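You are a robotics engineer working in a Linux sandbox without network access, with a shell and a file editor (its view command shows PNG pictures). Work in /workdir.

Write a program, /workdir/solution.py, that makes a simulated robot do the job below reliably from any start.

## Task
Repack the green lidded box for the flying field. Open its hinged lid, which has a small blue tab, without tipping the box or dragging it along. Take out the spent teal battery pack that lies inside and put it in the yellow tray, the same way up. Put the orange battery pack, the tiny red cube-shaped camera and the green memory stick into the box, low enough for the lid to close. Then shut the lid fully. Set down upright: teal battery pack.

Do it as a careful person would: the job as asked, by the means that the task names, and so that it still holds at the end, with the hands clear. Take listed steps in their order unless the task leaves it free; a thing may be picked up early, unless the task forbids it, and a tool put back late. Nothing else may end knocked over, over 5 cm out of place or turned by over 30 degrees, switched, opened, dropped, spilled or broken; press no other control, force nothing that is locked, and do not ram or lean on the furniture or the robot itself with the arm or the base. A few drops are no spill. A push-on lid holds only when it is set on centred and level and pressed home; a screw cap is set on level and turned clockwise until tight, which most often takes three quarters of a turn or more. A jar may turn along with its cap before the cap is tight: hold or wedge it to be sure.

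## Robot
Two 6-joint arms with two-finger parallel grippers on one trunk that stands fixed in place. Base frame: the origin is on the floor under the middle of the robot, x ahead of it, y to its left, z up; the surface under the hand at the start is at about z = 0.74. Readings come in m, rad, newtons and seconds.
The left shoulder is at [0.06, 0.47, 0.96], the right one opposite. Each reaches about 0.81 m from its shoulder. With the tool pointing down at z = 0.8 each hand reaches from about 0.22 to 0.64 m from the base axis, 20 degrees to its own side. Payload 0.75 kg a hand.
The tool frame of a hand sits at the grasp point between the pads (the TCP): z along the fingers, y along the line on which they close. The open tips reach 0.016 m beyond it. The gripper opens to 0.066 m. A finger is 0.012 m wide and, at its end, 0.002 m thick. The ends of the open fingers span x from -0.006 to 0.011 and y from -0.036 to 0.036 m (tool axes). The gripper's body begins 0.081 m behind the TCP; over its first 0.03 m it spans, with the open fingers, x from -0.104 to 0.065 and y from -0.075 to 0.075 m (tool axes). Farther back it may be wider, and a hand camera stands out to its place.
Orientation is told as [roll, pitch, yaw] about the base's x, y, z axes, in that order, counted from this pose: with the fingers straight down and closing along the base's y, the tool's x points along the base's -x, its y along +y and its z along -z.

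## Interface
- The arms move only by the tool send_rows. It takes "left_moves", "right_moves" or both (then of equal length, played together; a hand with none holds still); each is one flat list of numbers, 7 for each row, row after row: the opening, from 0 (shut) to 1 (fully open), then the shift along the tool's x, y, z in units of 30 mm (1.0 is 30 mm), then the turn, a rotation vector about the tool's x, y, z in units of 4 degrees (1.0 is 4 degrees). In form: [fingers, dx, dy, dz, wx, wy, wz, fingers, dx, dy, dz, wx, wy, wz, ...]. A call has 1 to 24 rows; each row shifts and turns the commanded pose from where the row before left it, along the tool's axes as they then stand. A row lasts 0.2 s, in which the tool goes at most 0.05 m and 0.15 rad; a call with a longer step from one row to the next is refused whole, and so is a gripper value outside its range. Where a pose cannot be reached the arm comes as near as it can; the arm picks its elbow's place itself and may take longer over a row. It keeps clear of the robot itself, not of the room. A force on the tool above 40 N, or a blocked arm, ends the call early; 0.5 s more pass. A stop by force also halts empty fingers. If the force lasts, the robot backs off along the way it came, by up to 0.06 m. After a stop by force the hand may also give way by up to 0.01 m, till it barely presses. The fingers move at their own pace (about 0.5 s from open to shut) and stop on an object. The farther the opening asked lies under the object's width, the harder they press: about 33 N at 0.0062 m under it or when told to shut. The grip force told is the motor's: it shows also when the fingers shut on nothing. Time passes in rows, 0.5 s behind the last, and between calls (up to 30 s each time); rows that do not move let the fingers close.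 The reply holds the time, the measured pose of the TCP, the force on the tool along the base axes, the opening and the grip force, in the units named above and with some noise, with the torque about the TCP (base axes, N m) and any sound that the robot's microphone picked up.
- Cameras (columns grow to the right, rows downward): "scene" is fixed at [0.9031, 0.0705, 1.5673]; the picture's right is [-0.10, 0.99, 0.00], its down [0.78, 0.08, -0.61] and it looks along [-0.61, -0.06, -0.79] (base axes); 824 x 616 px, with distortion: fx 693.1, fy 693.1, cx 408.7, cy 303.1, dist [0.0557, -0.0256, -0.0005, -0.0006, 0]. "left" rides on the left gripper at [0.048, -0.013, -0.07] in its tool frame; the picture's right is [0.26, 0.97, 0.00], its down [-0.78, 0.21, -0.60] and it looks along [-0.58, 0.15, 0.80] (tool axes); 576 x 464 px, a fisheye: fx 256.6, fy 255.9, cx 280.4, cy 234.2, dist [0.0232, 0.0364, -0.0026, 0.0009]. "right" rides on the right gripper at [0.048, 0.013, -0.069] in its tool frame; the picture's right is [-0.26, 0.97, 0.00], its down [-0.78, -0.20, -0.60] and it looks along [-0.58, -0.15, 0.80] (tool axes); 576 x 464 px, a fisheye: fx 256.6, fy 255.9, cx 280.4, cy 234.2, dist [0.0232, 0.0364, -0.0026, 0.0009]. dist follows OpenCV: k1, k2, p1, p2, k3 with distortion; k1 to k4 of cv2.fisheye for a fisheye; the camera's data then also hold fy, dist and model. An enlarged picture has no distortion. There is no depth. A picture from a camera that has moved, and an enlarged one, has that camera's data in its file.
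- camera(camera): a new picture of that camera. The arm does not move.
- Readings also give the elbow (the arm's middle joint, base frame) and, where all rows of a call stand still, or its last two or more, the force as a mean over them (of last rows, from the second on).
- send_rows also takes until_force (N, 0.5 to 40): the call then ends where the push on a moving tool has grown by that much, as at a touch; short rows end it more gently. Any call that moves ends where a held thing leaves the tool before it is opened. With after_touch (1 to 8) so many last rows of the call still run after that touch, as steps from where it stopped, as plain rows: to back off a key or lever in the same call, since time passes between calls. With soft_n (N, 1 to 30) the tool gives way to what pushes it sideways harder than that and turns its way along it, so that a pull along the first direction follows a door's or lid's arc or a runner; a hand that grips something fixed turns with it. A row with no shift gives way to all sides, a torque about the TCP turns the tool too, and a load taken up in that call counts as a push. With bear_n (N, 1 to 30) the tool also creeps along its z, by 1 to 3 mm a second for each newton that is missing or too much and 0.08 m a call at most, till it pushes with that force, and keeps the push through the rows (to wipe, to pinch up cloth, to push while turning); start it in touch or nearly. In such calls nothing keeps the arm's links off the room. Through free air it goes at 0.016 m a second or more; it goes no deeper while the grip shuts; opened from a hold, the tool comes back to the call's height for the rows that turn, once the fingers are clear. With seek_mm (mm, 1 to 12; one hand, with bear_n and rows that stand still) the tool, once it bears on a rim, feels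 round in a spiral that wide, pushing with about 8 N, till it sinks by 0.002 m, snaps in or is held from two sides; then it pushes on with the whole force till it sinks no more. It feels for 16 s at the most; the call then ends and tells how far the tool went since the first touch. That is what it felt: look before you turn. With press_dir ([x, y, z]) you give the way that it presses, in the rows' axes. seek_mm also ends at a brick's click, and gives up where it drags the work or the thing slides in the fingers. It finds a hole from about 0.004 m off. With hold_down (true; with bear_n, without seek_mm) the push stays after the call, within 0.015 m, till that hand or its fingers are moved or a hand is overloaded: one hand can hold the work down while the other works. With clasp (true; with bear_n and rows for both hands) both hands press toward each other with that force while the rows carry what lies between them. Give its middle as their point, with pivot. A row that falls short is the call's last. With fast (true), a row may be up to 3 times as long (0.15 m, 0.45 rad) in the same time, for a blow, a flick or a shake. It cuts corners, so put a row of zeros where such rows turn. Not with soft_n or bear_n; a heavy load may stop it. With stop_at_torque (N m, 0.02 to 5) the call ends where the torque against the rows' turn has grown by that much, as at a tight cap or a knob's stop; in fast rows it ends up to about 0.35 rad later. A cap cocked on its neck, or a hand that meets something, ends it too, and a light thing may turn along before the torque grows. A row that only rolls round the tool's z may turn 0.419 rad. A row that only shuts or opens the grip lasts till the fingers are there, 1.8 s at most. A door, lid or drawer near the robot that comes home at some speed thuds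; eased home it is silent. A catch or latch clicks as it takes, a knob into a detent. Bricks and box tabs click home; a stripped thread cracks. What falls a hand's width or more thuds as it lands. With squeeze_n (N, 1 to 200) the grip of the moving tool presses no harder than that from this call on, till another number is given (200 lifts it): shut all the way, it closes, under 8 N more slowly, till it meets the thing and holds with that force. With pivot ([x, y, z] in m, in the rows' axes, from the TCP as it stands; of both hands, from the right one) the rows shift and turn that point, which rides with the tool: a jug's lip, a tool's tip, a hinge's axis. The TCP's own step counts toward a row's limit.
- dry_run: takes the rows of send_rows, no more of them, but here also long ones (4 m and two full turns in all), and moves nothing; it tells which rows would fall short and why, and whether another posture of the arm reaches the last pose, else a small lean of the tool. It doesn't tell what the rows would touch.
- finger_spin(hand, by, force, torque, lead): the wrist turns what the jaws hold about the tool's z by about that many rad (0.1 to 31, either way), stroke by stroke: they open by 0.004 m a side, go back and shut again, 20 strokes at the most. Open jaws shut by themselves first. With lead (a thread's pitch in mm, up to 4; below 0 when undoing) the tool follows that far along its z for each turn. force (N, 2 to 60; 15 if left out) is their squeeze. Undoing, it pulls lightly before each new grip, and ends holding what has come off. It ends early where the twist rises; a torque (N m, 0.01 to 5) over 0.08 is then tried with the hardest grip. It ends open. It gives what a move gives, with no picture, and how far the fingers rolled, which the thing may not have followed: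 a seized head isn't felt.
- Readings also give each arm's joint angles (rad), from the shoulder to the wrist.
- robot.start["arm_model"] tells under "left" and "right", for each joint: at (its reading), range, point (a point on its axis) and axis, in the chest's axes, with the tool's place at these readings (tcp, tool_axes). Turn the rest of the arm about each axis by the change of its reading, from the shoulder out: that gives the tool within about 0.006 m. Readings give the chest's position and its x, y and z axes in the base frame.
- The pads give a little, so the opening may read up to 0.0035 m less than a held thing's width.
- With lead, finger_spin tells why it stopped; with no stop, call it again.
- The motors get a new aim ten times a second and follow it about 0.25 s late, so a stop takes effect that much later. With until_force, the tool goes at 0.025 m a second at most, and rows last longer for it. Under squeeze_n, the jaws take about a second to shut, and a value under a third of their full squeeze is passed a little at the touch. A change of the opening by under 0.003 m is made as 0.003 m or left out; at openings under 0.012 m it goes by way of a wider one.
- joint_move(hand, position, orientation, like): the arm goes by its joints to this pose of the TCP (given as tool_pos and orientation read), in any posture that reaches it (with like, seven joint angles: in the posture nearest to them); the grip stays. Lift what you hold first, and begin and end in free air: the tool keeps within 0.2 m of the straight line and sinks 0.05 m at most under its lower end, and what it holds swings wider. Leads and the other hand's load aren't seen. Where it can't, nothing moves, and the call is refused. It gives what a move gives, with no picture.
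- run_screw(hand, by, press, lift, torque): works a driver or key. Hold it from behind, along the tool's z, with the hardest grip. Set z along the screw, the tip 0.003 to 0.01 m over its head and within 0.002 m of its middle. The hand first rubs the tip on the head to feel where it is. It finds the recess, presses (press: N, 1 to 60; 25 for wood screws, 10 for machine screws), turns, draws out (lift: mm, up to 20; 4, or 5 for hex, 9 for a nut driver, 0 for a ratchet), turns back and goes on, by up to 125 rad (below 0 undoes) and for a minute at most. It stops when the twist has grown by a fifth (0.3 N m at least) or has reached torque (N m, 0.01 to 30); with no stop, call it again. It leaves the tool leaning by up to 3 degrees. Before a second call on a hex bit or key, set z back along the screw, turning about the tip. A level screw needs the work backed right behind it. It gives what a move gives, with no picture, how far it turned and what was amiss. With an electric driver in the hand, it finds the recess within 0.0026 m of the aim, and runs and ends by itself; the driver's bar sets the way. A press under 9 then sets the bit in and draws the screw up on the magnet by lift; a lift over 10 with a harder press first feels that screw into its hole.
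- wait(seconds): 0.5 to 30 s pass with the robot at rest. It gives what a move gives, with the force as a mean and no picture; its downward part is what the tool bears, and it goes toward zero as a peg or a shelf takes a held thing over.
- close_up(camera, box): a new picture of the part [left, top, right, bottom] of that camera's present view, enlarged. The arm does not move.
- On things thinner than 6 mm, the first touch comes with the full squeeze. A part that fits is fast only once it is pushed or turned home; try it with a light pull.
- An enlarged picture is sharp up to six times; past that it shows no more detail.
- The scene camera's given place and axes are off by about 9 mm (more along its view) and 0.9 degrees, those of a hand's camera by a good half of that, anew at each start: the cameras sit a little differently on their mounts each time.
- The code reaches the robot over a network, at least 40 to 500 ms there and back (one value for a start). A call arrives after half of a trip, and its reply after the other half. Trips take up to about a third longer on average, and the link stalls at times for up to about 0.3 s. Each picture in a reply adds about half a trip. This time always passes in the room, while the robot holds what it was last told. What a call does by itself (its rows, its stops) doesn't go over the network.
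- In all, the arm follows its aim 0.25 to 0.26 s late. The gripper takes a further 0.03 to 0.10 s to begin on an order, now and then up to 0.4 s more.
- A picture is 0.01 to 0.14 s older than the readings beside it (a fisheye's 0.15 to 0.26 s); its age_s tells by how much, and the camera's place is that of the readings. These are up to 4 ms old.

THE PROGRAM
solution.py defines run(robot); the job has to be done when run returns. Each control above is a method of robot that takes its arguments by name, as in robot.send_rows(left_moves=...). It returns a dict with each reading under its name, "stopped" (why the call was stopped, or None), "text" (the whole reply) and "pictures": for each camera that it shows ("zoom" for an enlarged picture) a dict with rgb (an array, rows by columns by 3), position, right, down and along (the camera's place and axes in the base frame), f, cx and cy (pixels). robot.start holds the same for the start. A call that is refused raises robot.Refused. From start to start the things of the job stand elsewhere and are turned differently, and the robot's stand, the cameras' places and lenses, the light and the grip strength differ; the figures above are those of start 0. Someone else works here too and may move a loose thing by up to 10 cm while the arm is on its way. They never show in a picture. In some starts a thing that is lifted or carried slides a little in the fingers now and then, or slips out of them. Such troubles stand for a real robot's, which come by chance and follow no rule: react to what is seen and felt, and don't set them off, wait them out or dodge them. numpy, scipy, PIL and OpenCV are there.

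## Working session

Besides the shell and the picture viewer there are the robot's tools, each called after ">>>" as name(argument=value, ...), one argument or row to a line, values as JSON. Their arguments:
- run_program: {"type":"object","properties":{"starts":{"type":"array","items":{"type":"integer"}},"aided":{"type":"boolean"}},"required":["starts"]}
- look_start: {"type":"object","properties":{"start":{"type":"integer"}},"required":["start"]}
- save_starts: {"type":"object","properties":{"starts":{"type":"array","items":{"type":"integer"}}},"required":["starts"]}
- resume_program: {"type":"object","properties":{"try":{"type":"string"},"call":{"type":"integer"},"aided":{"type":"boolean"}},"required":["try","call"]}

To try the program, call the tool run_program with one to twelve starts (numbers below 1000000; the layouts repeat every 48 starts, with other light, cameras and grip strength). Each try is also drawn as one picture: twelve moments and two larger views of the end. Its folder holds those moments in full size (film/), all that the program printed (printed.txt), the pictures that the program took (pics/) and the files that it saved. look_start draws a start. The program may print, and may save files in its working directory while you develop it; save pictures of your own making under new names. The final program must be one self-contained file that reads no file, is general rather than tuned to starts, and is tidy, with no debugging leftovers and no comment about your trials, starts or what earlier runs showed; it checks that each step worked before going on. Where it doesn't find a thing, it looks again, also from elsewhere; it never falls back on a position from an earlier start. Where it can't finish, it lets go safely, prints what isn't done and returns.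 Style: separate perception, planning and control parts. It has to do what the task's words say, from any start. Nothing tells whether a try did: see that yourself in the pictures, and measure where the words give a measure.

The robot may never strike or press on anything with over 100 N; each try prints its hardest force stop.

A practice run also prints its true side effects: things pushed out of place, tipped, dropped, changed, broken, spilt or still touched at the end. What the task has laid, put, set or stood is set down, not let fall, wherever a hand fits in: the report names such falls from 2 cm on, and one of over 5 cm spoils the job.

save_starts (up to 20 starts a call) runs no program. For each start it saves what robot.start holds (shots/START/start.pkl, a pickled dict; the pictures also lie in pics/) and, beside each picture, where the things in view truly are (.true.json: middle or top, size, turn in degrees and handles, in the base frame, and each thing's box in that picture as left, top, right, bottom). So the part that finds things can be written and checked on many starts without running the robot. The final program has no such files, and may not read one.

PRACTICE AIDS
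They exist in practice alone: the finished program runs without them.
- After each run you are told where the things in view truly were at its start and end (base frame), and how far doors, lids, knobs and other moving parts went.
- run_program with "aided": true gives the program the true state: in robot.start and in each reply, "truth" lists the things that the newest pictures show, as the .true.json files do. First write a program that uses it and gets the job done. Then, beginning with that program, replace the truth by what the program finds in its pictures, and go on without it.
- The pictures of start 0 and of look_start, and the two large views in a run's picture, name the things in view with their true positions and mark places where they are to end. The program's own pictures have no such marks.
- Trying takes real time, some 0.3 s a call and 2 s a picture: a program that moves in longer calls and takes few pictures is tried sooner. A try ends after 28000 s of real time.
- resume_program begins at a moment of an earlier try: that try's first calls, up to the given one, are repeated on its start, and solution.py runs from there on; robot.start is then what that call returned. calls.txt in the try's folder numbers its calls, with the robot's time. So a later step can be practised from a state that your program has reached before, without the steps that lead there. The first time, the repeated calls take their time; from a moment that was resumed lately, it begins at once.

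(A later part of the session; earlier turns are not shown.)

```bash
cd /workdir && cat src/a_geometry.py && sed -n 1,330p src/b_perception.py
```

```text
import copy

import cv2
import numpy as np
from scipy import ndimage
from scipy.spatial.transform import Rotation

# ----------------------------------------------------------------------------
# Geometry
# ----------------------------------------------------------------------------

X, Y, Z = np.eye(3)
DOWN = np.diag([-1.0, 1.0, -1.0])
rad = np.radians


def unit(v):
    v = np.asarray(v, float)
    return v / (np.linalg.norm(v, axis=-1, keepdims=True) + 1e-12)


def turn(vector):
    """Rotation matrix of a rotation vector."""
    return Rotation.from_rotvec(np.asarray(vector, float)).as_matrix()


def turn_vector(matrix):
    return Rotation.from_matrix(matrix).as_rotvec()


def about(axis, angle):
    """Rotation matrices about the base axis number `axis`, for any array of angles."""
    angle = np.asarray(angle, float)
    i, j = (axis + 1) % 3, (axis + 2) % 3
    m = np.zeros(angle.shape + (3, 3))
    m[..., axis, axis] = 1.0
    m[..., i, i] = m[..., j, j] = np.cos(angle)
    m[..., j, i] = np.sin(angle)
    m[..., i, j] = -m[..., j, i]
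    return m


def rot_x(angle):
    return about(0, angle)


def rot_y(angle):
    return about(1, angle)


def rot_z(angle):
    return about(2, angle)


def wrap(angle, period=2 * np.pi):
    return (angle + period / 2) % period - period / 2


def frame(z_axis, y_hint):
    """Tool axes with the given z and a y as near to the hint as can be."""
    z = unit(z_axis)
    y = unit(y_hint - z * (z @ y_hint))
    return np.column_stack([np.cross(y, z), y, z])


def block(low, high):
    """The corners of an upright block."""
    return np.array([[x, y, z] for x in (low[0], high[0]) for y in (low[1], high[1]) for z in (low[2], high[2])])


def rounded(half_x, half_y, radius, z):
    """The corners of a level rectangle with rounded corners."""
    return np.array([[sx * (half_x - radius * (1 - np.cos(a))), sy * (half_y - radius * (1 - np.sin(a))), z]
                     for sx in (-1, 1) for sy in (-1, 1) for a in np.linspace(0, np.pi / 2, 4)])


def grid(*choices):
    """All combinations of the choices, as one flat array for each."""
    return [values.ravel() for values in np.meshgrid(*choices, indexing="ij")]


class Kinematics:
    """Nominal model of one arm. Joints: waist, shoulder, elbow, forearm roll, wrist pitch, wrist roll."""

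    REAL = [0, 1, 3, 4, 5, 6]

    def __init__(self, start, side):
        model = start["arm_model"][side]
        mirror = np.sign(model["axis"][0][2])
        self.signs = np.array([mirror, 1, 1, mirror, 1, mirror])
        shoulder, elbow, wrist = (np.array(model["point"][i]) for i in (1, 3, 5))
        self.shoulder = shoulder + start["chest position"]
        self.upper = np.linalg.norm(elbow - shoulder)
        self.fore = np.linalg.norm(wrist - elbow)
        self.hand = np.linalg.norm(np.array(model["tcp"]) - wrist)
        heading = rot_z(mirror * model["at"][0]) @ X
        self.crook = np.arctan2((elbow - shoulder) @ heading, (elbow - shoulder)[2]) - model["at"][1]
        self.low, self.high = np.array(model["range"], float)[self.REAL].T

    def from_reading(self, angles):
        return np.array(angles)[self.REAL] * self.signs

    def to_reading(self, q):
        return [float(v) for v in np.insert(q * self.signs, 2, 0.0)]

    def links(self, q):
        """Elbow, wrist, TCP, tool axes and joint axes, for any array of joint vectors."""
        q = np.asarray(q, float)
        waist = rot_z(q[..., 0])
        elbow = self.shoulder + self.upper * (waist @ rot_y(q[..., 1] + self.crook))[..., 2]
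        fore = waist @ rot_y(q[..., 1] + q[..., 2]) @ rot_z(q[..., 3])
        wrist = elbow + self.fore * fore[..., 2]
        tool = fore @ rot_y(q[..., 4]) @ rot_z(q[..., 5])
        axes = np.stack([waist[..., 2], waist[..., 1], waist[..., 1], fore[..., 2], fore[..., 1], tool[..., 2]], -2)
        return elbow, wrist, wrist + self.hand * tool[..., 2], tool, axes

    def pose(self, q):
        return self.links(q)[2:4]

    def jacobian(self, q):
        elbow, wrist, tcp, _, axes = self.links(q)
        pivots = np.array([self.shoulder, self.shoulder, elbow, wrist, wrist, wrist])
        return np.vstack([np.cross(axes, tcp - pivots).T, axes.T])

    def weight(self, q):
        """Rough torque (N m) of the arm's own weight about each joint."""
        elbow, wrist, _, tool, axes = self.links(q)
        hand = wrist + 0.08 * tool[..., 2] - 0.01 * tool[..., 0]
        masses = [(1, 0.8, (self.shoulder + elbow) / 2), (2, 0.8, (elbow + wrist) / 2), (5, 0.9, hand)]
        pivots = [self.shoulder, self.shoulder, elbow, wrist, wrist, wrist]
        torque = np.zeros(np.shape(q))
        for i in range(1, 6):
            lever = sum(mass * (centre - pivots[i]) for last, mass, centre in masses if last >= i)
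            torque[..., i] = 9.8 * (lever[..., 0] * axes[..., i, 1] - lever[..., 1] * axes[..., i, 0])
        return torque

    def solve(self, position, tool):
        """Elbow-up, wrist-down joint vectors for any array of poses; NaN where out of reach."""
        reach = position - self.hand * tool[..., 2] - self.shoulder
        cosine = ((reach ** 2).sum(-1) - self.upper ** 2 - self.fore ** 2) / (2 * self.upper * self.fore)
        bend = np.arccos(np.where(abs(cosine) <= 1, cosine, np.nan))
        waist = np.arctan2(reach[..., 1], reach[..., 0])
        lift = np.arctan2(np.hypot(reach[..., 0], reach[..., 1]), reach[..., 2])
        lift = lift - np.arctan2(self.fore * np.sin(bend), self.upper + self.fore * cosine)
        m = np.swapaxes(rot_z(waist) @ rot_y(lift + bend), -1, -2) @ tool
        return np.stack([waist, lift - self.crook, bend + self.crook, np.arctan2(m[..., 1, 2], m[..., 0, 2]),
                         np.arccos(np.clip(m[..., 2, 2], -1, 1)), np.arctan2(m[..., 2, 1], -m[..., 2, 0])], -1)


class ArmModel:
    """Where an arm truly is at given joint readings, by the errors that the pictures have shown so far."""

    OFFSET, FLEX, BASE, CAMERA = slice(0, 6), slice(6, 12), slice(12, 15), slice(15, 21)
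    SPREAD = np.r_[[0.04] * 6, [0.006] * 6, [0.003] * 3, [0.0045] * 3, [0.007] * 3]

    def __init__(self, start, side):
        self.side, self.kin = side, Kinematics(start, side)
        self.errors = np.zeros(len(self.SPREAD))

    def joints(self, reply):
        """The joint readings, sharpened by the steadier reading of the tool's pose."""
        q = self.kin.from_reading(reply[self.side + "_joint angles"])
        position, tool = self.kin.pose(q)
        told = Rotation.from_euler("xyz", reply[self.side + "_orientation"]).as_matrix() @ DOWN
        miss = np.r_[reply[self.side + "_tool_pos"] - position, turn_vector(told @ tool.T)]
        jac = self.kin.jacobian(q)
        return q + jac.T @ np.linalg.solve(jac @ jac.T + np.diag([0.01] * 3 + [0.1] * 3), miss)

    def bend(self, q):
        return self.errors[self.OFFSET] + self.errors[self.FLEX] * self.kin.weight(q)

    def links(self, q):
        """Elbow, wrist, TCP and tool axes, for any array of joint readings."""
        elbow, wrist, tcp, tool, _ = self.kin.links(q + self.bend(q))
        base = self.errors[self.BASE]
        return elbow + base, wrist + base, tcp + base, tool

    def pose(self, q):
        return self.links(q)[2:]

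    def solve(self, position, tool):
        """Joint readings at which the tool has these poses; NaN where the arm cannot take one."""
        q = self.kin.solve(position - self.errors[self.BASE], tool)
        q = q - self.bend(q)
        within = np.all((q > self.kin.low + 0.04) & (q < self.kin.high - 0.04), -1) & (q[..., 4] > 0.15)
        return np.where(within[..., None], q, np.nan)

    def through(self, positions, tools):
        """Joint path through a run of poses, or None if the arm cannot follow them smoothly."""
        path = self.solve(positions, tools)
        return path if np.isfinite(path).all() and np.all(abs(np.diff(path, axis=0)) < 0.7) else None

    def line(self, q, position, tool=None, step=0.02):
        """Joint path from q on which the tool goes straight to a pose, or None if the arm cannot follow."""
        begin, axes = self.pose(q)
        swing = np.zeros(3) if tool is None else turn_vector(tool @ axes.T)
        count = int(max(np.linalg.norm(position - begin), 0.2 * np.linalg.norm(swing)) / step - 1e-6) + 1
        shares = np.arange(1, count + 1)[:, None] / count
        path = self.through(begin + shares * (position - begin), turn(shares * swing) @ axes)
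        return path if path is not None and np.all(abs(path[0] - q) < 0.7) else None


# ----------------------------------------------------------------------------
# Perception
# ----------------------------------------------------------------------------

TABLE_Z = 0.74
BOX_HALF = np.array([0.12, 0.08])
BOX_HEIGHT, BOX_FLOOR, TRAY_FLOOR = 0.07, 0.004, 0.002
HINGE = np.array([0.0, 0.081, 0.071])
TAB = np.array([0.0, -0.086, 0.073])
LID_RESTING, LID_KNOWN = rad(2.6), rad(2)


class Part:
    """A convex piece of a thing. One with a `facing` is a face that shows only from that side."""

    def __init__(self, corners, hinged=False, facing=None):
        self.corners, self.hinged, self.facing = corners, hinged, facing
        self.low, self.high = corners.min(0), corners.max(0)

    def outline(self, eye):
        """The corners on the outline as seen from `eye`, in turn, or None."""
        toward = np.clip(eye, self.low, self.high) - eye
        if not toward.any() or (self.facing is not None and unit(toward) @ self.facing > -0.05):
            return None
        flat = (self.corners - eye) @ frame(toward, np.roll(toward, 1) + [0.3, -0.2, 0.1])
        order = cv2.convexHull((flat[:, :2] / flat[:, 2:]).astype(np.float32), returnPoints=False)
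        return self.corners[order[:, 0]] if len(order) > 2 else None


class Shape:
    """The coloured part of a thing, with its origin under its middle; `size` is that of the whole thing."""

    def __init__(self, colour, size, parts, symmetry=np.pi, mark=None, capped=False, slack=0.0008):
        self.colour, self.size, self.parts = colour, np.array(size), parts
        self.symmetry, self.mark, self.capped, self.slack = symmetry, mark, capped, slack
        self.convex = not any(part.hinged for part in parts)


def pack_shape(colour, height):
    x, y = 0.0315, 0.017
    faces = [Part(block([-x, -y, height], [x, y, height]), facing=Z)]
    faces += [Part(block([-x, s * y, 0.001], [x, s * y, height]), facing=s * Y) for s in (-1, 1)]
    return Shape(colour, (0.074, 0.035, height), faces, capped=True)


def finger_parts(width, whole=False):
    """The ends of both fingers, or the whole fingers, in the tool frame."""
    sections = [(0.016, -0.0011, 0.0089, -0.0009, 0.0004), (-0.024, -0.0147, 0.0177, 0.0024, 0.0161)]
    sections += [(-0.062, -0.03, 0.024, 0.002, 0.03)] * whole
    corners = np.vstack([block([x0, y0 + width / 2, z], [x1, y1 + width / 2, z]) for z, x0, x1, y0, y1 in sections])
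    return [Part(corners * [1, s, 1]) for s in (-1, 1)]


def in_hand(parts):
    return Placed(Shape("dark", (0, 0, 0), parts), np.zeros(4), 0.0)


SHAPES = {
    "box": Shape("green", (0.24, 0.16, 0.074), [
        Part(np.vstack([rounded(0.1186, 0.0786, 0.0104, 0.0), rounded(0.12, 0.08, 0.0104, BOX_HEIGHT)])),
        Part(block([-0.12, -0.161, 0.0], [0.12, 0.0, 0.0025]), hinged=True)],
        mark=("teal", block(TAB - [0.008, 0.001, 0], TAB + [0.008, 0.001, 0.002])), slack=0.0002),
    "tray": Shape("yellow", (0.12, 0.10, 0.02), [
        Part(np.vstack([rounded(0.058, 0.048, 0.008, 0.0), rounded(0.06, 0.05, 0.008, 0.02)]))]),
    "orange pack": pack_shape("orange", 0.038),
    "teal pack": pack_shape("teal", 0.044),
    "stick": Shape("green", (0.061, 0.017, 0.008), [
        Part(np.vstack([rounded(0.0185, 0.0085, 0.002, z) for z in (0.001, 0.007)]))]),
    "camera": Shape("red", (0.041, 0.019, 0.019), [
        Part(np.vstack([rounded(0.0095, 0.0095, 0.002, z) for z in (0.001, 0.018)]))],
        symmetry=np.pi / 2, mark=("dark", block([0.014, -0.003, 0.01], [0.017, 0.003, 0.014]))),
}


class Placed:
    """A shape at a pose: x, y, yaw and the angle of the lid, if it has one."""

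    def __init__(self, shape, pose, floor=TABLE_Z):
        self.shape, self.pose, self.floor = shape, np.array(pose, float), floor
        self.origin, self.axes = np.array([pose[0], pose[1], floor]), rot_z(pose[2])
        self.hinge, self.lid_axes = self.origin + self.axes @ HINGE, self.axes @ rot_x(-pose[3])

    def point(self, local):
        return self.origin + np.asarray(local, float) @ self.axes.T

    def lid_point(self, local):
        """Where the point that has these box coordinates when the lid is shut is now."""
        return self.hinge + (np.asarray(local, float) - HINGE) @ self.lid_axes.T

    def local(self, points):
        return (points - self.origin) @ self.axes

    def covers(self, point):
        return bool(np.all(abs(self.local(point)[:2]) < self.shape.size[:2] / 2))

    def outlines(self, eye):
        for part in self.shape.parts:
            origin, axes = (self.hinge, self.lid_axes) if part.hinged else (self.origin, self.axes)
            corners = part.outline((eye - origin) @ axes)
            if corners is not None:
                yield origin + corners @ axes.T, part.hinged

    def misses(self, eye, rays):
        """For each ray: its angle outside the outline, how far off the outline is there, and the angle's
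        derivatives by a shift and a turn of the camera and by the pose."""
        miss, hinged = np.full(len(rays), 1.0), np.zeros(len(rays))
        normal, start, edge = np.tile(np.eye(3)[:, None], (1, len(rays), 1))
        for corners, on_lid in self.outlines(eye):
            starts, edges = corners - eye, np.roll(corners, -1, 0) - corners
            normals = unit(np.cross(edges, starts))
            angles = rays @ normals.T
            nearer = angles.max(1) < miss
            k = angles.argmax(1)[nearer]
            miss[nearer], hinged[nearer] = angles.max(1)[nearer], on_lid
            normal[nearer], start[nearer], edge[nearer] = normals[k], starts[k], edges[k]
        across = np.cross(rays, edge)
        depth = (np.cross(start, edge) * across).sum(1) / ((across ** 2).sum(1) + 1e-15)
        depth = np.clip(depth, *np.sort([np.linalg.norm(p, axis=1) for p in (start, start + edge)], 0) * [[0.4], [1]])
        spot, pull = eye + rays * depth[:, None], normal / depth[:, None]
        by_yaw = np.cross(pull, spot - self.origin)[:, 2]
        by_lid = np.cross(spot - self.hinge, pull) @ self.axes[:, 0] * hinged
        return miss, depth, np.column_stack([pull, np.cross(rays, normal), -pull[:, :2], by_yaw, by_lid])


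class Picture:
    """A white-balanced picture with its colour masks and its camera's place and lens."""

    HUES = {"red": (-22, 8, 0.36), "orange": (8, 30, 0.36), "yellow": (36, 66, 0.4),
            "green": (92, 162, 0.24), "teal": (172, 215, 0.2)}

    def __init__(self, data):
        u, _, vt = np.linalg.svd(np.column_stack([data["right"], data["down"], data["along"]]))
        self.eye, self.axes = np.array(data["position"], float), u @ vt
        self.focal, self.centre = np.array([data["f"], data["fy"]]), np.array([data["cx"], data["cy"]])
        self.matrix = np.array([[data["f"], 0, data["cx"]], [0, data["fy"], data["cy"]], [0, 0, 1]])
        self.dist, self.fisheye = np.array(data["dist"], float), data["model"] == "fisheye"
        rgb = cv2.GaussianBlur(data["rgb"].astype(np.float32), (0, 0), 0.8)
        top = rgb.max(2)
        grey = top - rgb.min(2) < 0.25 * top
        self.rgb = rgb / np.median(rgb[grey & (top >= np.percentile(top[grey], 80))], 0)
        hue, saturation, self.value = cv2.split(cv2.cvtColor(self.rgb, cv2.COLOR_RGB2HSV))
        chroma = saturation * self.value
        self.masks = {name: ((hue - low) % 360 < high - low) & (chroma > np.clip(least * self.value, 0.05, least / 2))
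                      for name, (low, high, least) in self.HUES.items()}
        self.masks["dark"] = (chroma < 0.06) & (self.value < 0.33)
        pale = (saturation < 0.24) & (chroma < 0.1) & (self.value > 0.33)
        _, labels, stats, _ = cv2.connectedComponentsWithStats(pale.astype(np.uint8))
        self.masks["table"] = pale & (stats[labels, cv2.CC_STAT_AREA] > 2500)
        rows, columns = np.indices(top.shape)
        self.usable = np.pad(np.ones(np.subtract(top.shape, 12), bool), 6)
        if self.fisheye:
            self.usable &= np.hypot(columns - self.centre[0], rows - self.centre[1]) < 1.06 * self.focal[0]

    def in_frame(self, origin, axes):
        """The same picture with its camera's place given in another frame."""
        other = copy.copy(self)
        other.eye, other.axes = (self.eye - origin) @ axes, axes.T @ self.axes
        return other

    def fisheye_radius(self, angle):
        return angle * np.polyval([*self.dist[::-1], 1.0], angle ** 2)

    def rays(self, pixels):
        pixels = np.asarray(pixels, float).reshape(-1, 2)
        if not self.fisheye:
            flat = cv2.undistortPoints(pixels[:, None], self.matrix, self.dist)[:, 0]
            return unit(np.c_[flat, np.ones(len(flat))]) @ self.axes.T
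        flat, table = (pixels - self.centre) / self.focal, np.linspace(0, 1.5, 150)
        angle = np.interp(np.linalg.norm(flat, axis=1), self.fisheye_radius(table), table)
        return np.c_[unit(flat) * np.sin(angle)[:, None], np.cos(angle)] @ self.axes.T

    def pixels(self, points):
        local = (np.reshape(points, (-1, 3)) - self.eye) @ self.axes
        angle = np.arctan2(np.hypot(local[:, 0], local[:, 1]), local[:, 2])
        if self.fisheye:
            return unit(local[:, :2]) * self.fisheye_radius(np.minimum(angle, 1.8))[:, None] * self.focal + self.centre
        radius = np.tan(np.minimum(angle, 0.9))
        radius *= np.polyval([*self.dist[[4, 1, 0]], 1.0], radius ** 2)
        return unit(local[:, :2]) * radius[:, None] * self.focal + self.centre

    def on_level(self, pixels, z):
        rays = self.rays(pixels)
        return self.eye + rays * ((z - self.eye[2]) / np.minimum(rays[:, 2:], -1e-3))

    def sample(self, image, pixels):
        """The image's values at these pixels; zero outside the picture."""
        column, row = np.moveaxis(np.clip(np.rint(pixels).astype(int), 0, np.array(image.shape[::-1]) - 1), -1, 0)
        return image[row, column] * self.usable[row, column]

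    def shows(self, mask, points):
        """The share of these points that fall on the mask."""
        return self.sample(self.masks[mask], self.pixels(points)).mean()

    def silhouette(self, placed, grown=0):
        image = np.zeros(self.value.shape, np.uint8)
        for corners, _ in placed.outlines(self.eye):
            rim = np.linspace(corners, np.roll(corners, -1, 0), 8, endpoint=False, axis=1)
            cv2.fillPoly(image, [np.rint(self.pixels(rim) * 8).astype(np.int32)], 1, shift=3)
        return cv2.dilate(image, disc(grown)) > 0

    def patches(self, mask, shape):
        """The patches of a mask that are on the table and about large enough to be this shape, with their middles."""
        gap = 2 + int(shape.capped * 0.005 * self.focal[0] / max(self.eye[2] - TABLE_Z, 0.1))
        closed = cv2.morphologyEx((mask & self.usable).astype(np.uint8), cv2.MORPH_CLOSE, disc(gap))
        _, labels, stats, middles = cv2.connectedComponentsWithStats(closed)
        chosen = []
        for label in 1 + np.argsort(-stats[1:, cv2.CC_STAT_AREA])[:6]:
            spot = self.on_level(middles[label], TABLE_Z + shape.size[2])[0]
            area = stats[label, cv2.CC_STAT_AREA] * (np.linalg.norm(spot - self.eye) / self.focal[0]) ** 2
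            if 0.04 < area / shape.size[:2].prod() < 5 and Clutter.spans(spot):
                chosen.append(label)
        if chosen and not shape.convex:
            return [(np.isin(labels, chosen), np.average(middles[chosen], 0, stats[chosen, cv2.CC_STAT_AREA]))]
        return [(labels == label, middles[label]) for label in chosen]

    def rim(self, mask, backdrop, convex=False, most=500):
        """Points on the mask's border, to a part of a pixel, where one of the backdrops lies beyond it."""
        contours = cv2.findContours(mask.astype(np.uint8), cv2.RETR_EXTERNAL, cv2.CHAIN_APPROX_NONE)[0]
        points = np.vstack(contours)[:, 0]
        points = points[::len(points) // most + 1]
        if convex:
            depth = cv2.distanceTransform(hull(mask).astype(np.uint8), cv2.DIST_L2, 3)
            points = points[depth[points[:, 1], points[:, 0]] < 2.1 + 0.06 * depth.max()]
        slopes = np.gradient(cv2.GaussianBlur(mask.astype(np.float32), (0, 0), 2.0))
        outward = -unit(np.column_stack([slope[points[:, 1], points[:, 0]] for slope in slopes[::-1]]))
        steps = np.arange(-2.5, 3.1, 0.5)
        across = (points[:, None] + outward[:, None] * steps[:, None]).astype(np.float32)
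        profile = cv2.remap(self.rgb, across[..., 0], across[..., 1], cv2.INTER_LINEAR)
        inner, change = profile[:, :1], profile[:, -1:] - profile[:, :1]
        passed = np.clip(((profile - inner) * change).sum(2) / ((change ** 2).sum(2) + 1e-9), 0, 1)
        border = points + outward * (steps[-1] + 0.25 - 0.5 * passed.sum(1))[:, None]
        beyond = np.any([self.masks[name] for name in backdrop], 0)
        return border[self.sample(beyond, across[:, -1]) & self.sample(beyond, points + 4.5 * outward)]


def disc(radius):
    return cv2.getStructuringElement(cv2.MORPH_ELLIPSE, (2 * radius + 1,) * 2)


def hull(mask):
    image = np.zeros(mask.shape, np.uint8)
    return cv2.fillConvexPoly(image, cv2.convexHull(cv2.findNonZero(mask.astype(np.uint8))), 1) > 0


class Fit:
    """A shape's pose and the camera's error (shift, turn), fitted together to the rays along the shape's outline."""

    def __init__(self, placed, eye, rays, pixel, camera_spread, pose_spread, first_shift=np.zeros(3)):
        prior = np.zeros((10, 10))
        prior[:6, :6], prior[6:, 6:] = np.linalg.inv(camera_spread), np.diag(np.power(pose_spread, -2.0))
        start, change = placed.pose, np.r_[first_shift, np.zeros(7)]
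        for reach in (30, 20, 12, 8, 5, 3, 2, 2, 1.5, 1.5, 1.5):
            miss, depth, slopes = placed.misses(eye + change[:3], rays @ turn(change[3:6]).T)
            noise = np.hypot(0.6 * pixel, 0.0004 / depth)
            weight = min(0.25, 24 / len(rays)) / noise ** 2 / (1 + (miss / (reach * noise)) ** 2) ** 2
            information = slopes.T @ (weight[:, None] * slopes) + prior
            change -= np.linalg.solve(information, slopes.T @ (weight * miss) + prior @ change)
            placed = Placed(placed.shape, start + change[6:], placed.floor)
        self.placed, self.camera, self.spread = placed, change[:6], np.linalg.inv(information)
        self.agreement = np.mean(abs(miss) < 2.5 * noise)
        self.strain = change[:6] @ prior[:6, :6] @ change[:6]
        self.score, self.filled, self.whole, self.marked = 0.0, 0.0, 0.0, False


class World:
    """Kalman filter over the poses of the things and the errors of the cameras and arms."""

    SCENE, SHAKE = slice(0, 6), slice(6, 12)
    SCENE_SPREAD = np.r_[[0.008] * 3, [0.012] * 3]
    SHAKE_SPREAD = np.r_[[0.0007] * 3, [0.0025] * 3]

    def __init__(self, models):
        spreads = [self.SCENE_SPREAD, self.SHAKE_SPREAD] + [model.SPREAD for model in models]
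        spreads += [np.ones(4)] * (len(SHAPES) + 1)
        ends = np.cumsum([len(spread) for spread in spreads])
        slots = [slice(begin, end) for begin, end in zip(ends[1:], ends[2:])]
        self.slots = dict(zip([*models, *SHAPES, "sighting"], slots))
        self.mean, self.spread = np.zeros(ends[-1]), np.diag(np.concatenate(spreads) ** 2)
        for model in models:
            model.errors = self.mean[self.slots[model]]
        self.floors = {}
        self.clutter = Clutter()

    def __contains__(self, name):
        return name in self.floors

    def __getitem__(self, name):
        return Placed(SHAPES[name], self.mean[self.slots[name]], self.floors[name])

    def forget(self, name):
        self.floors.pop(name, None)

    def reset(self, slot, mean, spread):
        self.spread[slot], self.spread[:, slot] = 0.0, 0.0
        self.mean[slot], self.spread[slot, slot] = mean, np.diag(np.square(spread))

    def expect(self, name, pose, floor):
        """The robot has just put a thing about here."""
        self.floors[name] = floor
        self.reset(self.slots[name], pose, [0.005, 0.005, 0.1, 1e-3])

    def disturb(self, lid):
        """The robot has touched the box, and should have left its lid at about this angle."""
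        slot = self.slots["box"]
        self.spread[slot, slot] += np.diag(np.square([0.004, 0.004, 0.03, 0.0]))
        self.set_lid(lid, 0.2)

    def set_lid(self, angle, spread):
        end = self.slots["box"].stop
        self.reset(slice(end - 1, end), angle, [spread])

    def floor_under(self, picture, pixel, height):
        """Where a thing of this height that shows at this pixel stands, and what it stands in."""
        spot = picture.on_level(pixel, TABLE_Z + 0.8 * height)[0]
        if "box" in self and self["box"].pose[3] > 0.5 and self["box"].covers(spot):
            return spot, TABLE_Z + BOX_FLOOR, ["green"]
        if "tray" in self and self["tray"].covers(spot):
            return spot, TABLE_Z + TRAY_FLOOR, ["yellow"]
        return spot, TABLE_Z, []

    def observe(self, data, model=None, q=None, width=None, held=None):
        """Learn from a picture of the scene camera, or of the camera on this arm. Returns the Picture;
        its `found` names the things that it showed. `held` is the grasp of a thing in a hand."""
        picture = Picture(data)
        view = View(self, picture, model, q)
        if model:
            load = [Part(held.corners)] if held and held.model is model else []
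            if not load:
```

```bash
cd /workdir && sed -n 330,630p src/b_perception.py
```

```text
            if not load:
                self.find_fingers(view, width)
            hand = in_hand(finger_parts(width, whole=True) + load)
            picture.usable &= ~picture.in_frame(*model.pose(q)).silhouette(hand, 4)
        taken = np.zeros(picture.value.shape, bool)
        picture.found = []
        for name in SHAPES:
            if not (held and held.name == name) and self.find(name, view, ~taken):
                picture.found.append(name)
                self.turn_by_mark(name, picture)
            if name == "box" and name in picture.found:
                self.judge_seam(picture)
            if name == "box" and name in self:
                tab = Shape("teal", (0, 0, 0), [Part(block(TAB - HINGE - 0.018, TAB - HINGE + 0.018), hinged=True)])
                taken = picture.masks["green"] & picture.silhouette(self[name], 3)
                taken |= picture.masks["teal"] & picture.silhouette(Placed(tab, self[name].pose))
        if not held:
            self.clutter.add(picture, [self[name] for name in self.floors])
        return picture

    def judge_seam(self, picture):
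        """From close in front, a lid that is off its catch shows a dark gap, and a shut one does not."""
        box = self["box"]
        eye = box.local(picture.eye)
        if box.pose[3] > rad(7) or eye[1] > -0.14 or np.linalg.norm(eye) > 0.35:
            return
        x, z = np.meshgrid(np.r_[-0.1:-0.03:0.002, 0.03:0.1:0.002], np.arange(0.05, 0.09, 0.0005))
        wall = box.point(np.stack([x, np.full_like(x, -BOX_HALF[1]), z], -1))
        values = picture.sample(picture.value, picture.pixels(wall)).reshape(x.shape)
        values = values[:, np.all(values > 0, 0)]
        if values.shape[1] > 20:
            gap = 0.0005 * np.median((values < 0.7 * np.median(values[:16], 0)).sum(0))
            self.set_lid(LID_RESTING * (gap > 0.004), 0.002)
            picture.found.append("seam")

    def seam_height(self, data, model, q, tip):
        """With this point of the tool against the front wall: the height in the box at which the readings will put
        it at the seam. The tab in the picture shows that, whatever the load has bent. None if it is not seen."""
        box = self["box"]
        picture = View(self, Picture(data), model, q).picture.in_frame(box.origin, box.axes)
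        position, tool = model.pose(q)
        rays = picture.rays(np.argwhere(picture.masks["teal"] & picture.usable)[:, ::-1])
        depth = box.local(position + tool @ tip)[1] + BOX_HALF[1] + TAB[1] - picture.eye[1]
        points = picture.eye + rays * depth / rays[:, 1:2]
        points = points[np.linalg.norm(points - TAB, axis=1) < 0.025]
        return points[:, 2].mean() - TAB[2] + BOX_HEIGHT if len(points) > 100 else None

    def find_fingers(self, view, width):
        """The fingertips in the picture show how the camera sits on the hand."""
        picture, slot = view.picture.in_frame(*view.model.pose(view.q)), self.slots[view.model]
        rim = picture.rim(picture.value < 0.42, ["table", "green", "yellow"], most=20000)
        rays, eye = picture.rays(rim), picture.eye
        fingers = in_hand(finger_parts(width))
        mount = np.eye(len(self.mean))[slot][ArmModel.CAMERA]
        spread = mount @ self.spread @ mount.T
        tips = np.array([[0.004, s * width / 2, 0.016] for s in (-1, 1)])

        def along_fingers(shift, reach):
            near = rays[(rays @ unit(tips - eye - shift).T).max(1) > np.cos(0.17)]
            return near[abs(fingers.misses(eye + shift, near)[0]) < reach]

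        steps = np.arange(-0.014, 0.0141, 0.002)
        shifts = np.column_stack(grid(steps, steps, [0.0])) @ picture.axes.T
        shifts = shifts[np.einsum("ij,jk,ik->i", shifts, np.linalg.inv(spread[:3, :3]), shifts) < 16]
        shift = max(shifts, key=lambda shift: len(along_fingers(shift, 0.014)))
        rays = along_fingers(shift, 0.035)
        if len(rays) > 60:
            fit = Fit(fingers, eye, rays, 1 / picture.focal[0], spread, [1e-4, 1e-4, 1e-3, 1e-3], shift)
            if fit.agreement > 0.8 and fit.strain < 25:
                self.absorb(fit, mount, spread)
                view.update()

    def find(self, name, view, free):
        """Look for a thing among the patches of its colour, and take in the best sighting."""
        shape, picture = SHAPES[name], view.picture
        sightings = []
        for patch, middle in picture.patches(picture.masks[shape.colour] & free, shape):
            spot, floor, holder = self.floor_under(picture, middle, shape.size[2])
            if name in ("box", "tray"):
                floor, holder = TABLE_Z, []
            rim = picture.rim(patch, ["table"] + ["dark"] * shape.capped + holder, shape.convex)
            if len(rim) < 12 or shape.colour in holder:
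                continue
            for guess, pose_spread in self.guesses(name, spot, floor, picture):
                fit = Fit(guess, picture.eye, picture.rays(rim), 1 / picture.focal[0], view.spread, pose_spread)
                view.judge(fit, hull(patch) if shape.convex else patch, free | bool(holder))
                if fit.score > 0 and (fit.marked or pose_spread[3] < LID_KNOWN):
                    sightings.append(fit)
                    if fit.score > 0.85:
                        break
        sightings.sort(key=lambda fit: -fit.score - 0.15 * (fit.marked and name == "box"))
        return (any(self.take_in(name, fit, view) for fit in sightings[:4] if fit.score > sightings[0].score - 0.35) or
                any(self.take_in(name, fit, view, anew=True) for fit in sightings if self.convinces(name, fit)))

    def convinces(self, name, fit):
        """Whether a sighting can stand by itself. To overrule what is known, it has to show most of the thing."""
        if name in self and (fit.whole < 0.7 or np.linalg.norm(fit.placed.origin - self[name].origin) > 0.16):
            return False
        return fit.score > 0.7 and fit.filled > 0.55

    def turn_by_mark(self, name, picture):
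        """Of the poses that give the same outline, take the one in which the thing's mark lies right."""
        shape, placed = SHAPES[name], self[name]
        if shape.mark and placed.pose[3] < 0.2:
            colour, points = shape.mark
            turns = np.arange(0, 2 * np.pi, shape.symmetry)
            shares = [picture.shows(colour, placed.point(points @ rot_z(angle).T)) for angle in turns]
            if max(shares) > sorted(shares)[-2] + 0.3:
                self.mean[self.slots[name]][2] += turns[np.argmax(shares)]

    def guesses(self, name, spot, floor, picture):
        """Poses to start a fit from: the last known one, then turned ones at the spot where the colour shows."""
        shape, yaw, lids = SHAPES[name], 0.0, [(0.0, 1e-3)]
        if name in self:
            x, y, yaw, lid = self[name].pose
            lids = [(lid, self.lid_spread(name))]
            if name == "box":
                lids += [(angle, 0.06) for angle in self.tab_angles(picture) if abs(angle - lid) > 0.1]
            if np.hypot(x - spot[0], y - spot[1]) < 0.06 + shape.size[0] / 2:
                for angle, spread in lids:
                    yield Placed(shape, [x, y, yaw, angle], floor), [0.03, 0.03, 0.3, spread]
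        for turned in np.arange(0, shape.symmetry, np.pi / 4):
            yield Placed(shape, [*spot[:2], yaw + turned, lids[0][0]], floor), [0.03, 0.03, 0.5, lids[0][1]]

    def lid_spread(self, name="box"):
        return np.sqrt(np.diag(self.spread)[self.slots[name]][3])

    def tab_angles(self, picture):
        """The angles of the lid at which the picture shows something like its tab."""
        box, angles = self["box"], rad(np.arange(0, 121))
        arc = box.hinge + rot_x(-angles) @ (TAB - HINGE) @ box.axes.T - picture.eye
        _, _, stats, middles = cv2.connectedComponentsWithStats((picture.masks["teal"] & picture.usable).astype(np.uint8))
        for area, middle in zip(stats[1:, cv2.CC_STAT_AREA], middles[1:]):
            misses = np.linalg.norm(np.cross(arc, picture.rays(middle)[0]), axis=1)
            size = area * (np.linalg.norm(arc[misses.argmin()]) / picture.focal[0]) ** 2
            if misses.min() < 0.018 and 3e-5 < size < 6e-4:
                yield angles[misses.argmin()]

    def absorb(self, fit, slopes, spread):
        """Hand what a fit found out about the camera on to all that the camera's place depends on."""
        gain = self.spread @ slopes.T @ np.linalg.inv(spread)
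        self.mean += gain @ fit.camera
        self.spread -= gain @ (spread - fit.spread[:6, :6]) @ gain.T
        return gain

    def take_in(self, name, fit, view, anew=False):
        """Merge a sighting with what was known of the thing, if they agree. With `anew` it counts in any case:
        then the thing has been moved, or was not known."""
        new, old = self.slots["sighting"], self.slots[name]
        if not anew and name not in self:
            return False
        before = self.mean.copy(), self.spread.copy()
        gain = self.absorb(fit, view.slopes, view.spread)
        view.update(fit.camera)
        self.mean[new], self.spread[:, new] = fit.placed.pose, gain @ fit.spread[:6, 6:]
        self.spread[new] = self.spread[:, new].T
        self.spread[new, new] = fit.spread[6:, 6:]
        accepted = anew or self.merge(new, old, SHAPES[name])
        if accepted:
            self.mean[old], self.spread[old] = self.mean[new], self.spread[new]
            self.spread[:, old] = self.spread[:, new]
            self.floors[name] = fit.placed.floor
        else:
            self.mean[:], self.spread = before
        view.update()
        return accepted

    def merge(self, new, old, shape):
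        """Tell the filter that two poses are one, unless they lie too far apart for that."""
        slopes = np.eye(len(self.mean))[new][:3] - np.eye(len(self.mean))[old][:3]
        gap = slopes @ self.mean
        gap[2] = wrap(gap[2], shape.symmetry)
        self.mean[new][2] = self.mean[old][2] + gap[2]
        slack = shape.slack * np.array([1, 1, 2 / shape.size[0]])
        gap_spread = slopes @ self.spread @ slopes.T + np.diag(slack ** 2)
        if gap @ np.linalg.solve(gap_spread, gap) > 20:
            return False
        gain = self.spread @ slopes.T @ np.linalg.inv(gap_spread)
        self.mean -= gain @ gap
        self.spread -= gain @ gap_spread @ gain.T
        return True


class View:
    """Keeps a picture's camera where the filter believes it to be, and tells how sure that is."""

    def __init__(self, world, picture, model, q):
        self.world, self.picture, self.model, self.q = world, picture, model, q
        self.told = picture.eye, picture.axes
        world.reset(world.SHAKE, 0.0, world.SHAKE_SPREAD * (1.0 if model else 0.2))
        self.update()

    def place(self):
        """The camera's position and axes by the filter's present mean."""
        (eye, axes), mean = self.told, self.world.mean
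        if self.model:
            (told, told_tool), (position, tool) = self.model.kin.pose(self.q), self.model.pose(self.q)
            mount = self.model.errors[ArmModel.CAMERA]
            eye = position + tool @ ((eye - told) @ told_tool + mount[:3])
            axes = tool @ turn(mount[3:]) @ told_tool.T @ axes
        error = mean[World.SHAKE] + (0.0 if self.model else mean[World.SCENE])
        return eye + error[:3], turn(error[3:]) @ axes

    def update(self, fitted=None):
        """Follow a change of the mean. What it lacks of a fitted correction is put down to this picture alone."""
        world, picture = self.world, self.picture
        if fitted is not None:
            eye, axes = self.place()
            world.mean[World.SHAKE] += np.r_[picture.eye + fitted[:3] - eye,
                                             turn_vector(turn(fitted[3:]) @ picture.axes @ axes.T)]
        picture.eye, picture.axes = self.place()
        self.slopes = np.zeros((6, len(world.mean)))
        self.slopes[:, World.SHAKE] = np.eye(6)
        for index in range(len(world.mean))[world.slots[self.model] if self.model else World.SCENE]:
            world.mean[index] += 1e-5
            eye, axes = self.place()
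            world.mean[index] -= 1e-5
            self.slopes[:, index] = np.r_[eye - picture.eye, turn_vector(axes @ picture.axes.T)] / 1e-5
        self.spread = self.slopes @ world.spread @ self.slopes.T

    def judge(self, fit, patch, free):
        """Tell of a fit how well it explains a patch of colour (score, 0 to 1), how much of it the patch fills,
        how much of it lies in the free part of the picture, and whether the thing's mark shows where it should."""
        picture, placed = copy.copy(self.picture), fit.placed
        picture.eye, picture.axes = picture.eye + fit.camera[:3], turn(fit.camera[3:]) @ picture.axes
        inside, grown = picture.silhouette(placed) & picture.usable, picture.silhouette(placed, 2)
        core = cv2.erode(inside.astype(np.uint8), disc(2)) > 0
        spilt = (patch & ~grown).sum() / patch.sum()
        bare = (core & picture.masks["table"] & ~patch).sum() / max(core.sum(), 1)
        fit.filled = (inside & (cv2.dilate(patch.astype(np.uint8), disc(1)) > 0)).sum() / max(inside.sum(), 1)
        fit.score = fit.agreement * (1 - spilt) * (1 - 0.5 * bare) * min(1.0, 0.6 + 0.6 * fit.filled)
        if fit.agreement < 0.6 or spilt > 0.25 or fit.filled < 0.25 or bare > 0.3 or fit.strain > 30:
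            fit.score = 0.0
        corners = np.vstack([corners for corners, _ in placed.outlines(picture.eye)])
        fit.whole = picture.sample(free, picture.pixels(corners)).mean()
        if placed.shape.mark:
            colour, points = placed.shape.mark
            fit.marked = picture.shows(colour, placed.lid_point(points)) > 0.3


def envelope(placed):
    """A thing with a margin round it that takes in its marks and caps."""
    half = placed.shape.size / 2 + [0.004, 0.004, 0]
    parts = [Part(block(-half * [1, 1, 0], half * [1, 1, 2]))]
    parts += [Part(block(part.low - [0.004, 0.014, 0.004], part.high + 0.005), hinged=True)
              for part in placed.shape.parts if part.hinged]
    return Placed(Shape(placed.shape.colour, placed.shape.size, parts), placed.pose, placed.floor)


class Clutter:
    """Map of how high anything that is no part of the job may stand on the table, and of where the table is bare."""

    LOW, HIGH, CELL = np.array([0.1, -0.55]), np.array([0.85, 0.55]), 0.005
    LEVELS = np.arange(0.0, 0.121, 0.01)

    def __init__(self):
        lines = [np.arange(low + self.CELL / 2, high, self.CELL) for low, high in zip(self.LOW, self.HIGH)]
        self.feet = np.stack(np.meshgrid(*lines, [TABLE_Z], indexing="ij"), -1)[:, :, 0]
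        self.bounds = []
        self.heights = np.zeros(self.feet.shape[:2])
        self.bare, self.shaded = np.zeros((2, *self.heights.shape), bool)

    @classmethod
    def spans(cls, spot):
        return bool(np.all((spot[:2] > cls.LOW) & (spot[:2] < cls.HIGH)))

    def height_at(self, points):
        cells = np.clip((points[..., :2] - self.LOW) / self.CELL, 0, np.array(self.heights.shape) - 1).astype(int)
        return self.heights[cells[..., 0], cells[..., 1]]

    def add(self, picture, known):
        """Whatever stands on a cell shows, from its foot to its top, within the sharp edges of the picture."""
        _, labels, stats, _ = cv2.connectedComponentsWithStats((picture.value < 0.37).astype(np.uint8))
        blind = (labels > 0) & (stats[labels, cv2.CC_STAT_AREA] > 6000)
        blind = (cv2.dilate((blind | ~picture.usable).astype(np.uint8), disc(5)) > 0)
        for placed in known:
            blind |= picture.silhouette(envelope(placed), 5)
        smooth = cv2.GaussianBlur(picture.value, (0, 0), 1.0)
        edges = (np.hypot(*np.gradient(smooth)) > 0.022 * (smooth + 0.3)) & ~blind
        edges = cv2.morphologyEx(edges.astype(np.uint8), cv2.MORPH_CLOSE, disc(2))
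        stuff = np.zeros(edges.shape, np.uint8)
        for contour in cv2.findContours(edges, cv2.RETR_EXTERNAL, cv2.CHAIN_APPROX_SIMPLE)[0]:
            if cv2.contourArea(contour) > 25:
                cv2.fillConvexPoly(stuff, cv2.convexHull(contour), 1)
        pixels = picture.pixels(self.feet).reshape(*self.heights.shape, 2)
        shown, covered = picture.sample(~blind, pixels), picture.sample(stuff > 0, pixels)
        self.bare |= shown & ~covered & picture.sample(picture.masks["table"], pixels)
        columns = self.feet[shown & covered][:, None] + self.LEVELS[:, None] * Z
        hidden = ~picture.sample(~blind & (stuff == 0), picture.pixels(columns)).reshape(-1, len(self.LEVELS))
        bound = np.where(shown, 0.0, np.inf)
        bound[shown & covered] = np.cumprod(hidden, 1).sum(1) * self.LEVELS[1]
        self.bounds.append(bound)
        for placed in known:
            reach = placed.shape.size[:2] / 2 + 0.5 * placed.shape.size[2]
            self.shaded |= np.all(abs(placed.local(self.feet)[..., :2]) < reach, -1)
        ranked = np.sort(self.bounds, 0)
        heights = np.take_along_axis(ranked, np.isfinite(ranked).sum(0)[None] // 2, 0)[0]
        self.heights = ndimage.maximum_filter(np.where(np.isfinite(heights) & ~self.shaded, heights, 0.0), 3)
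```

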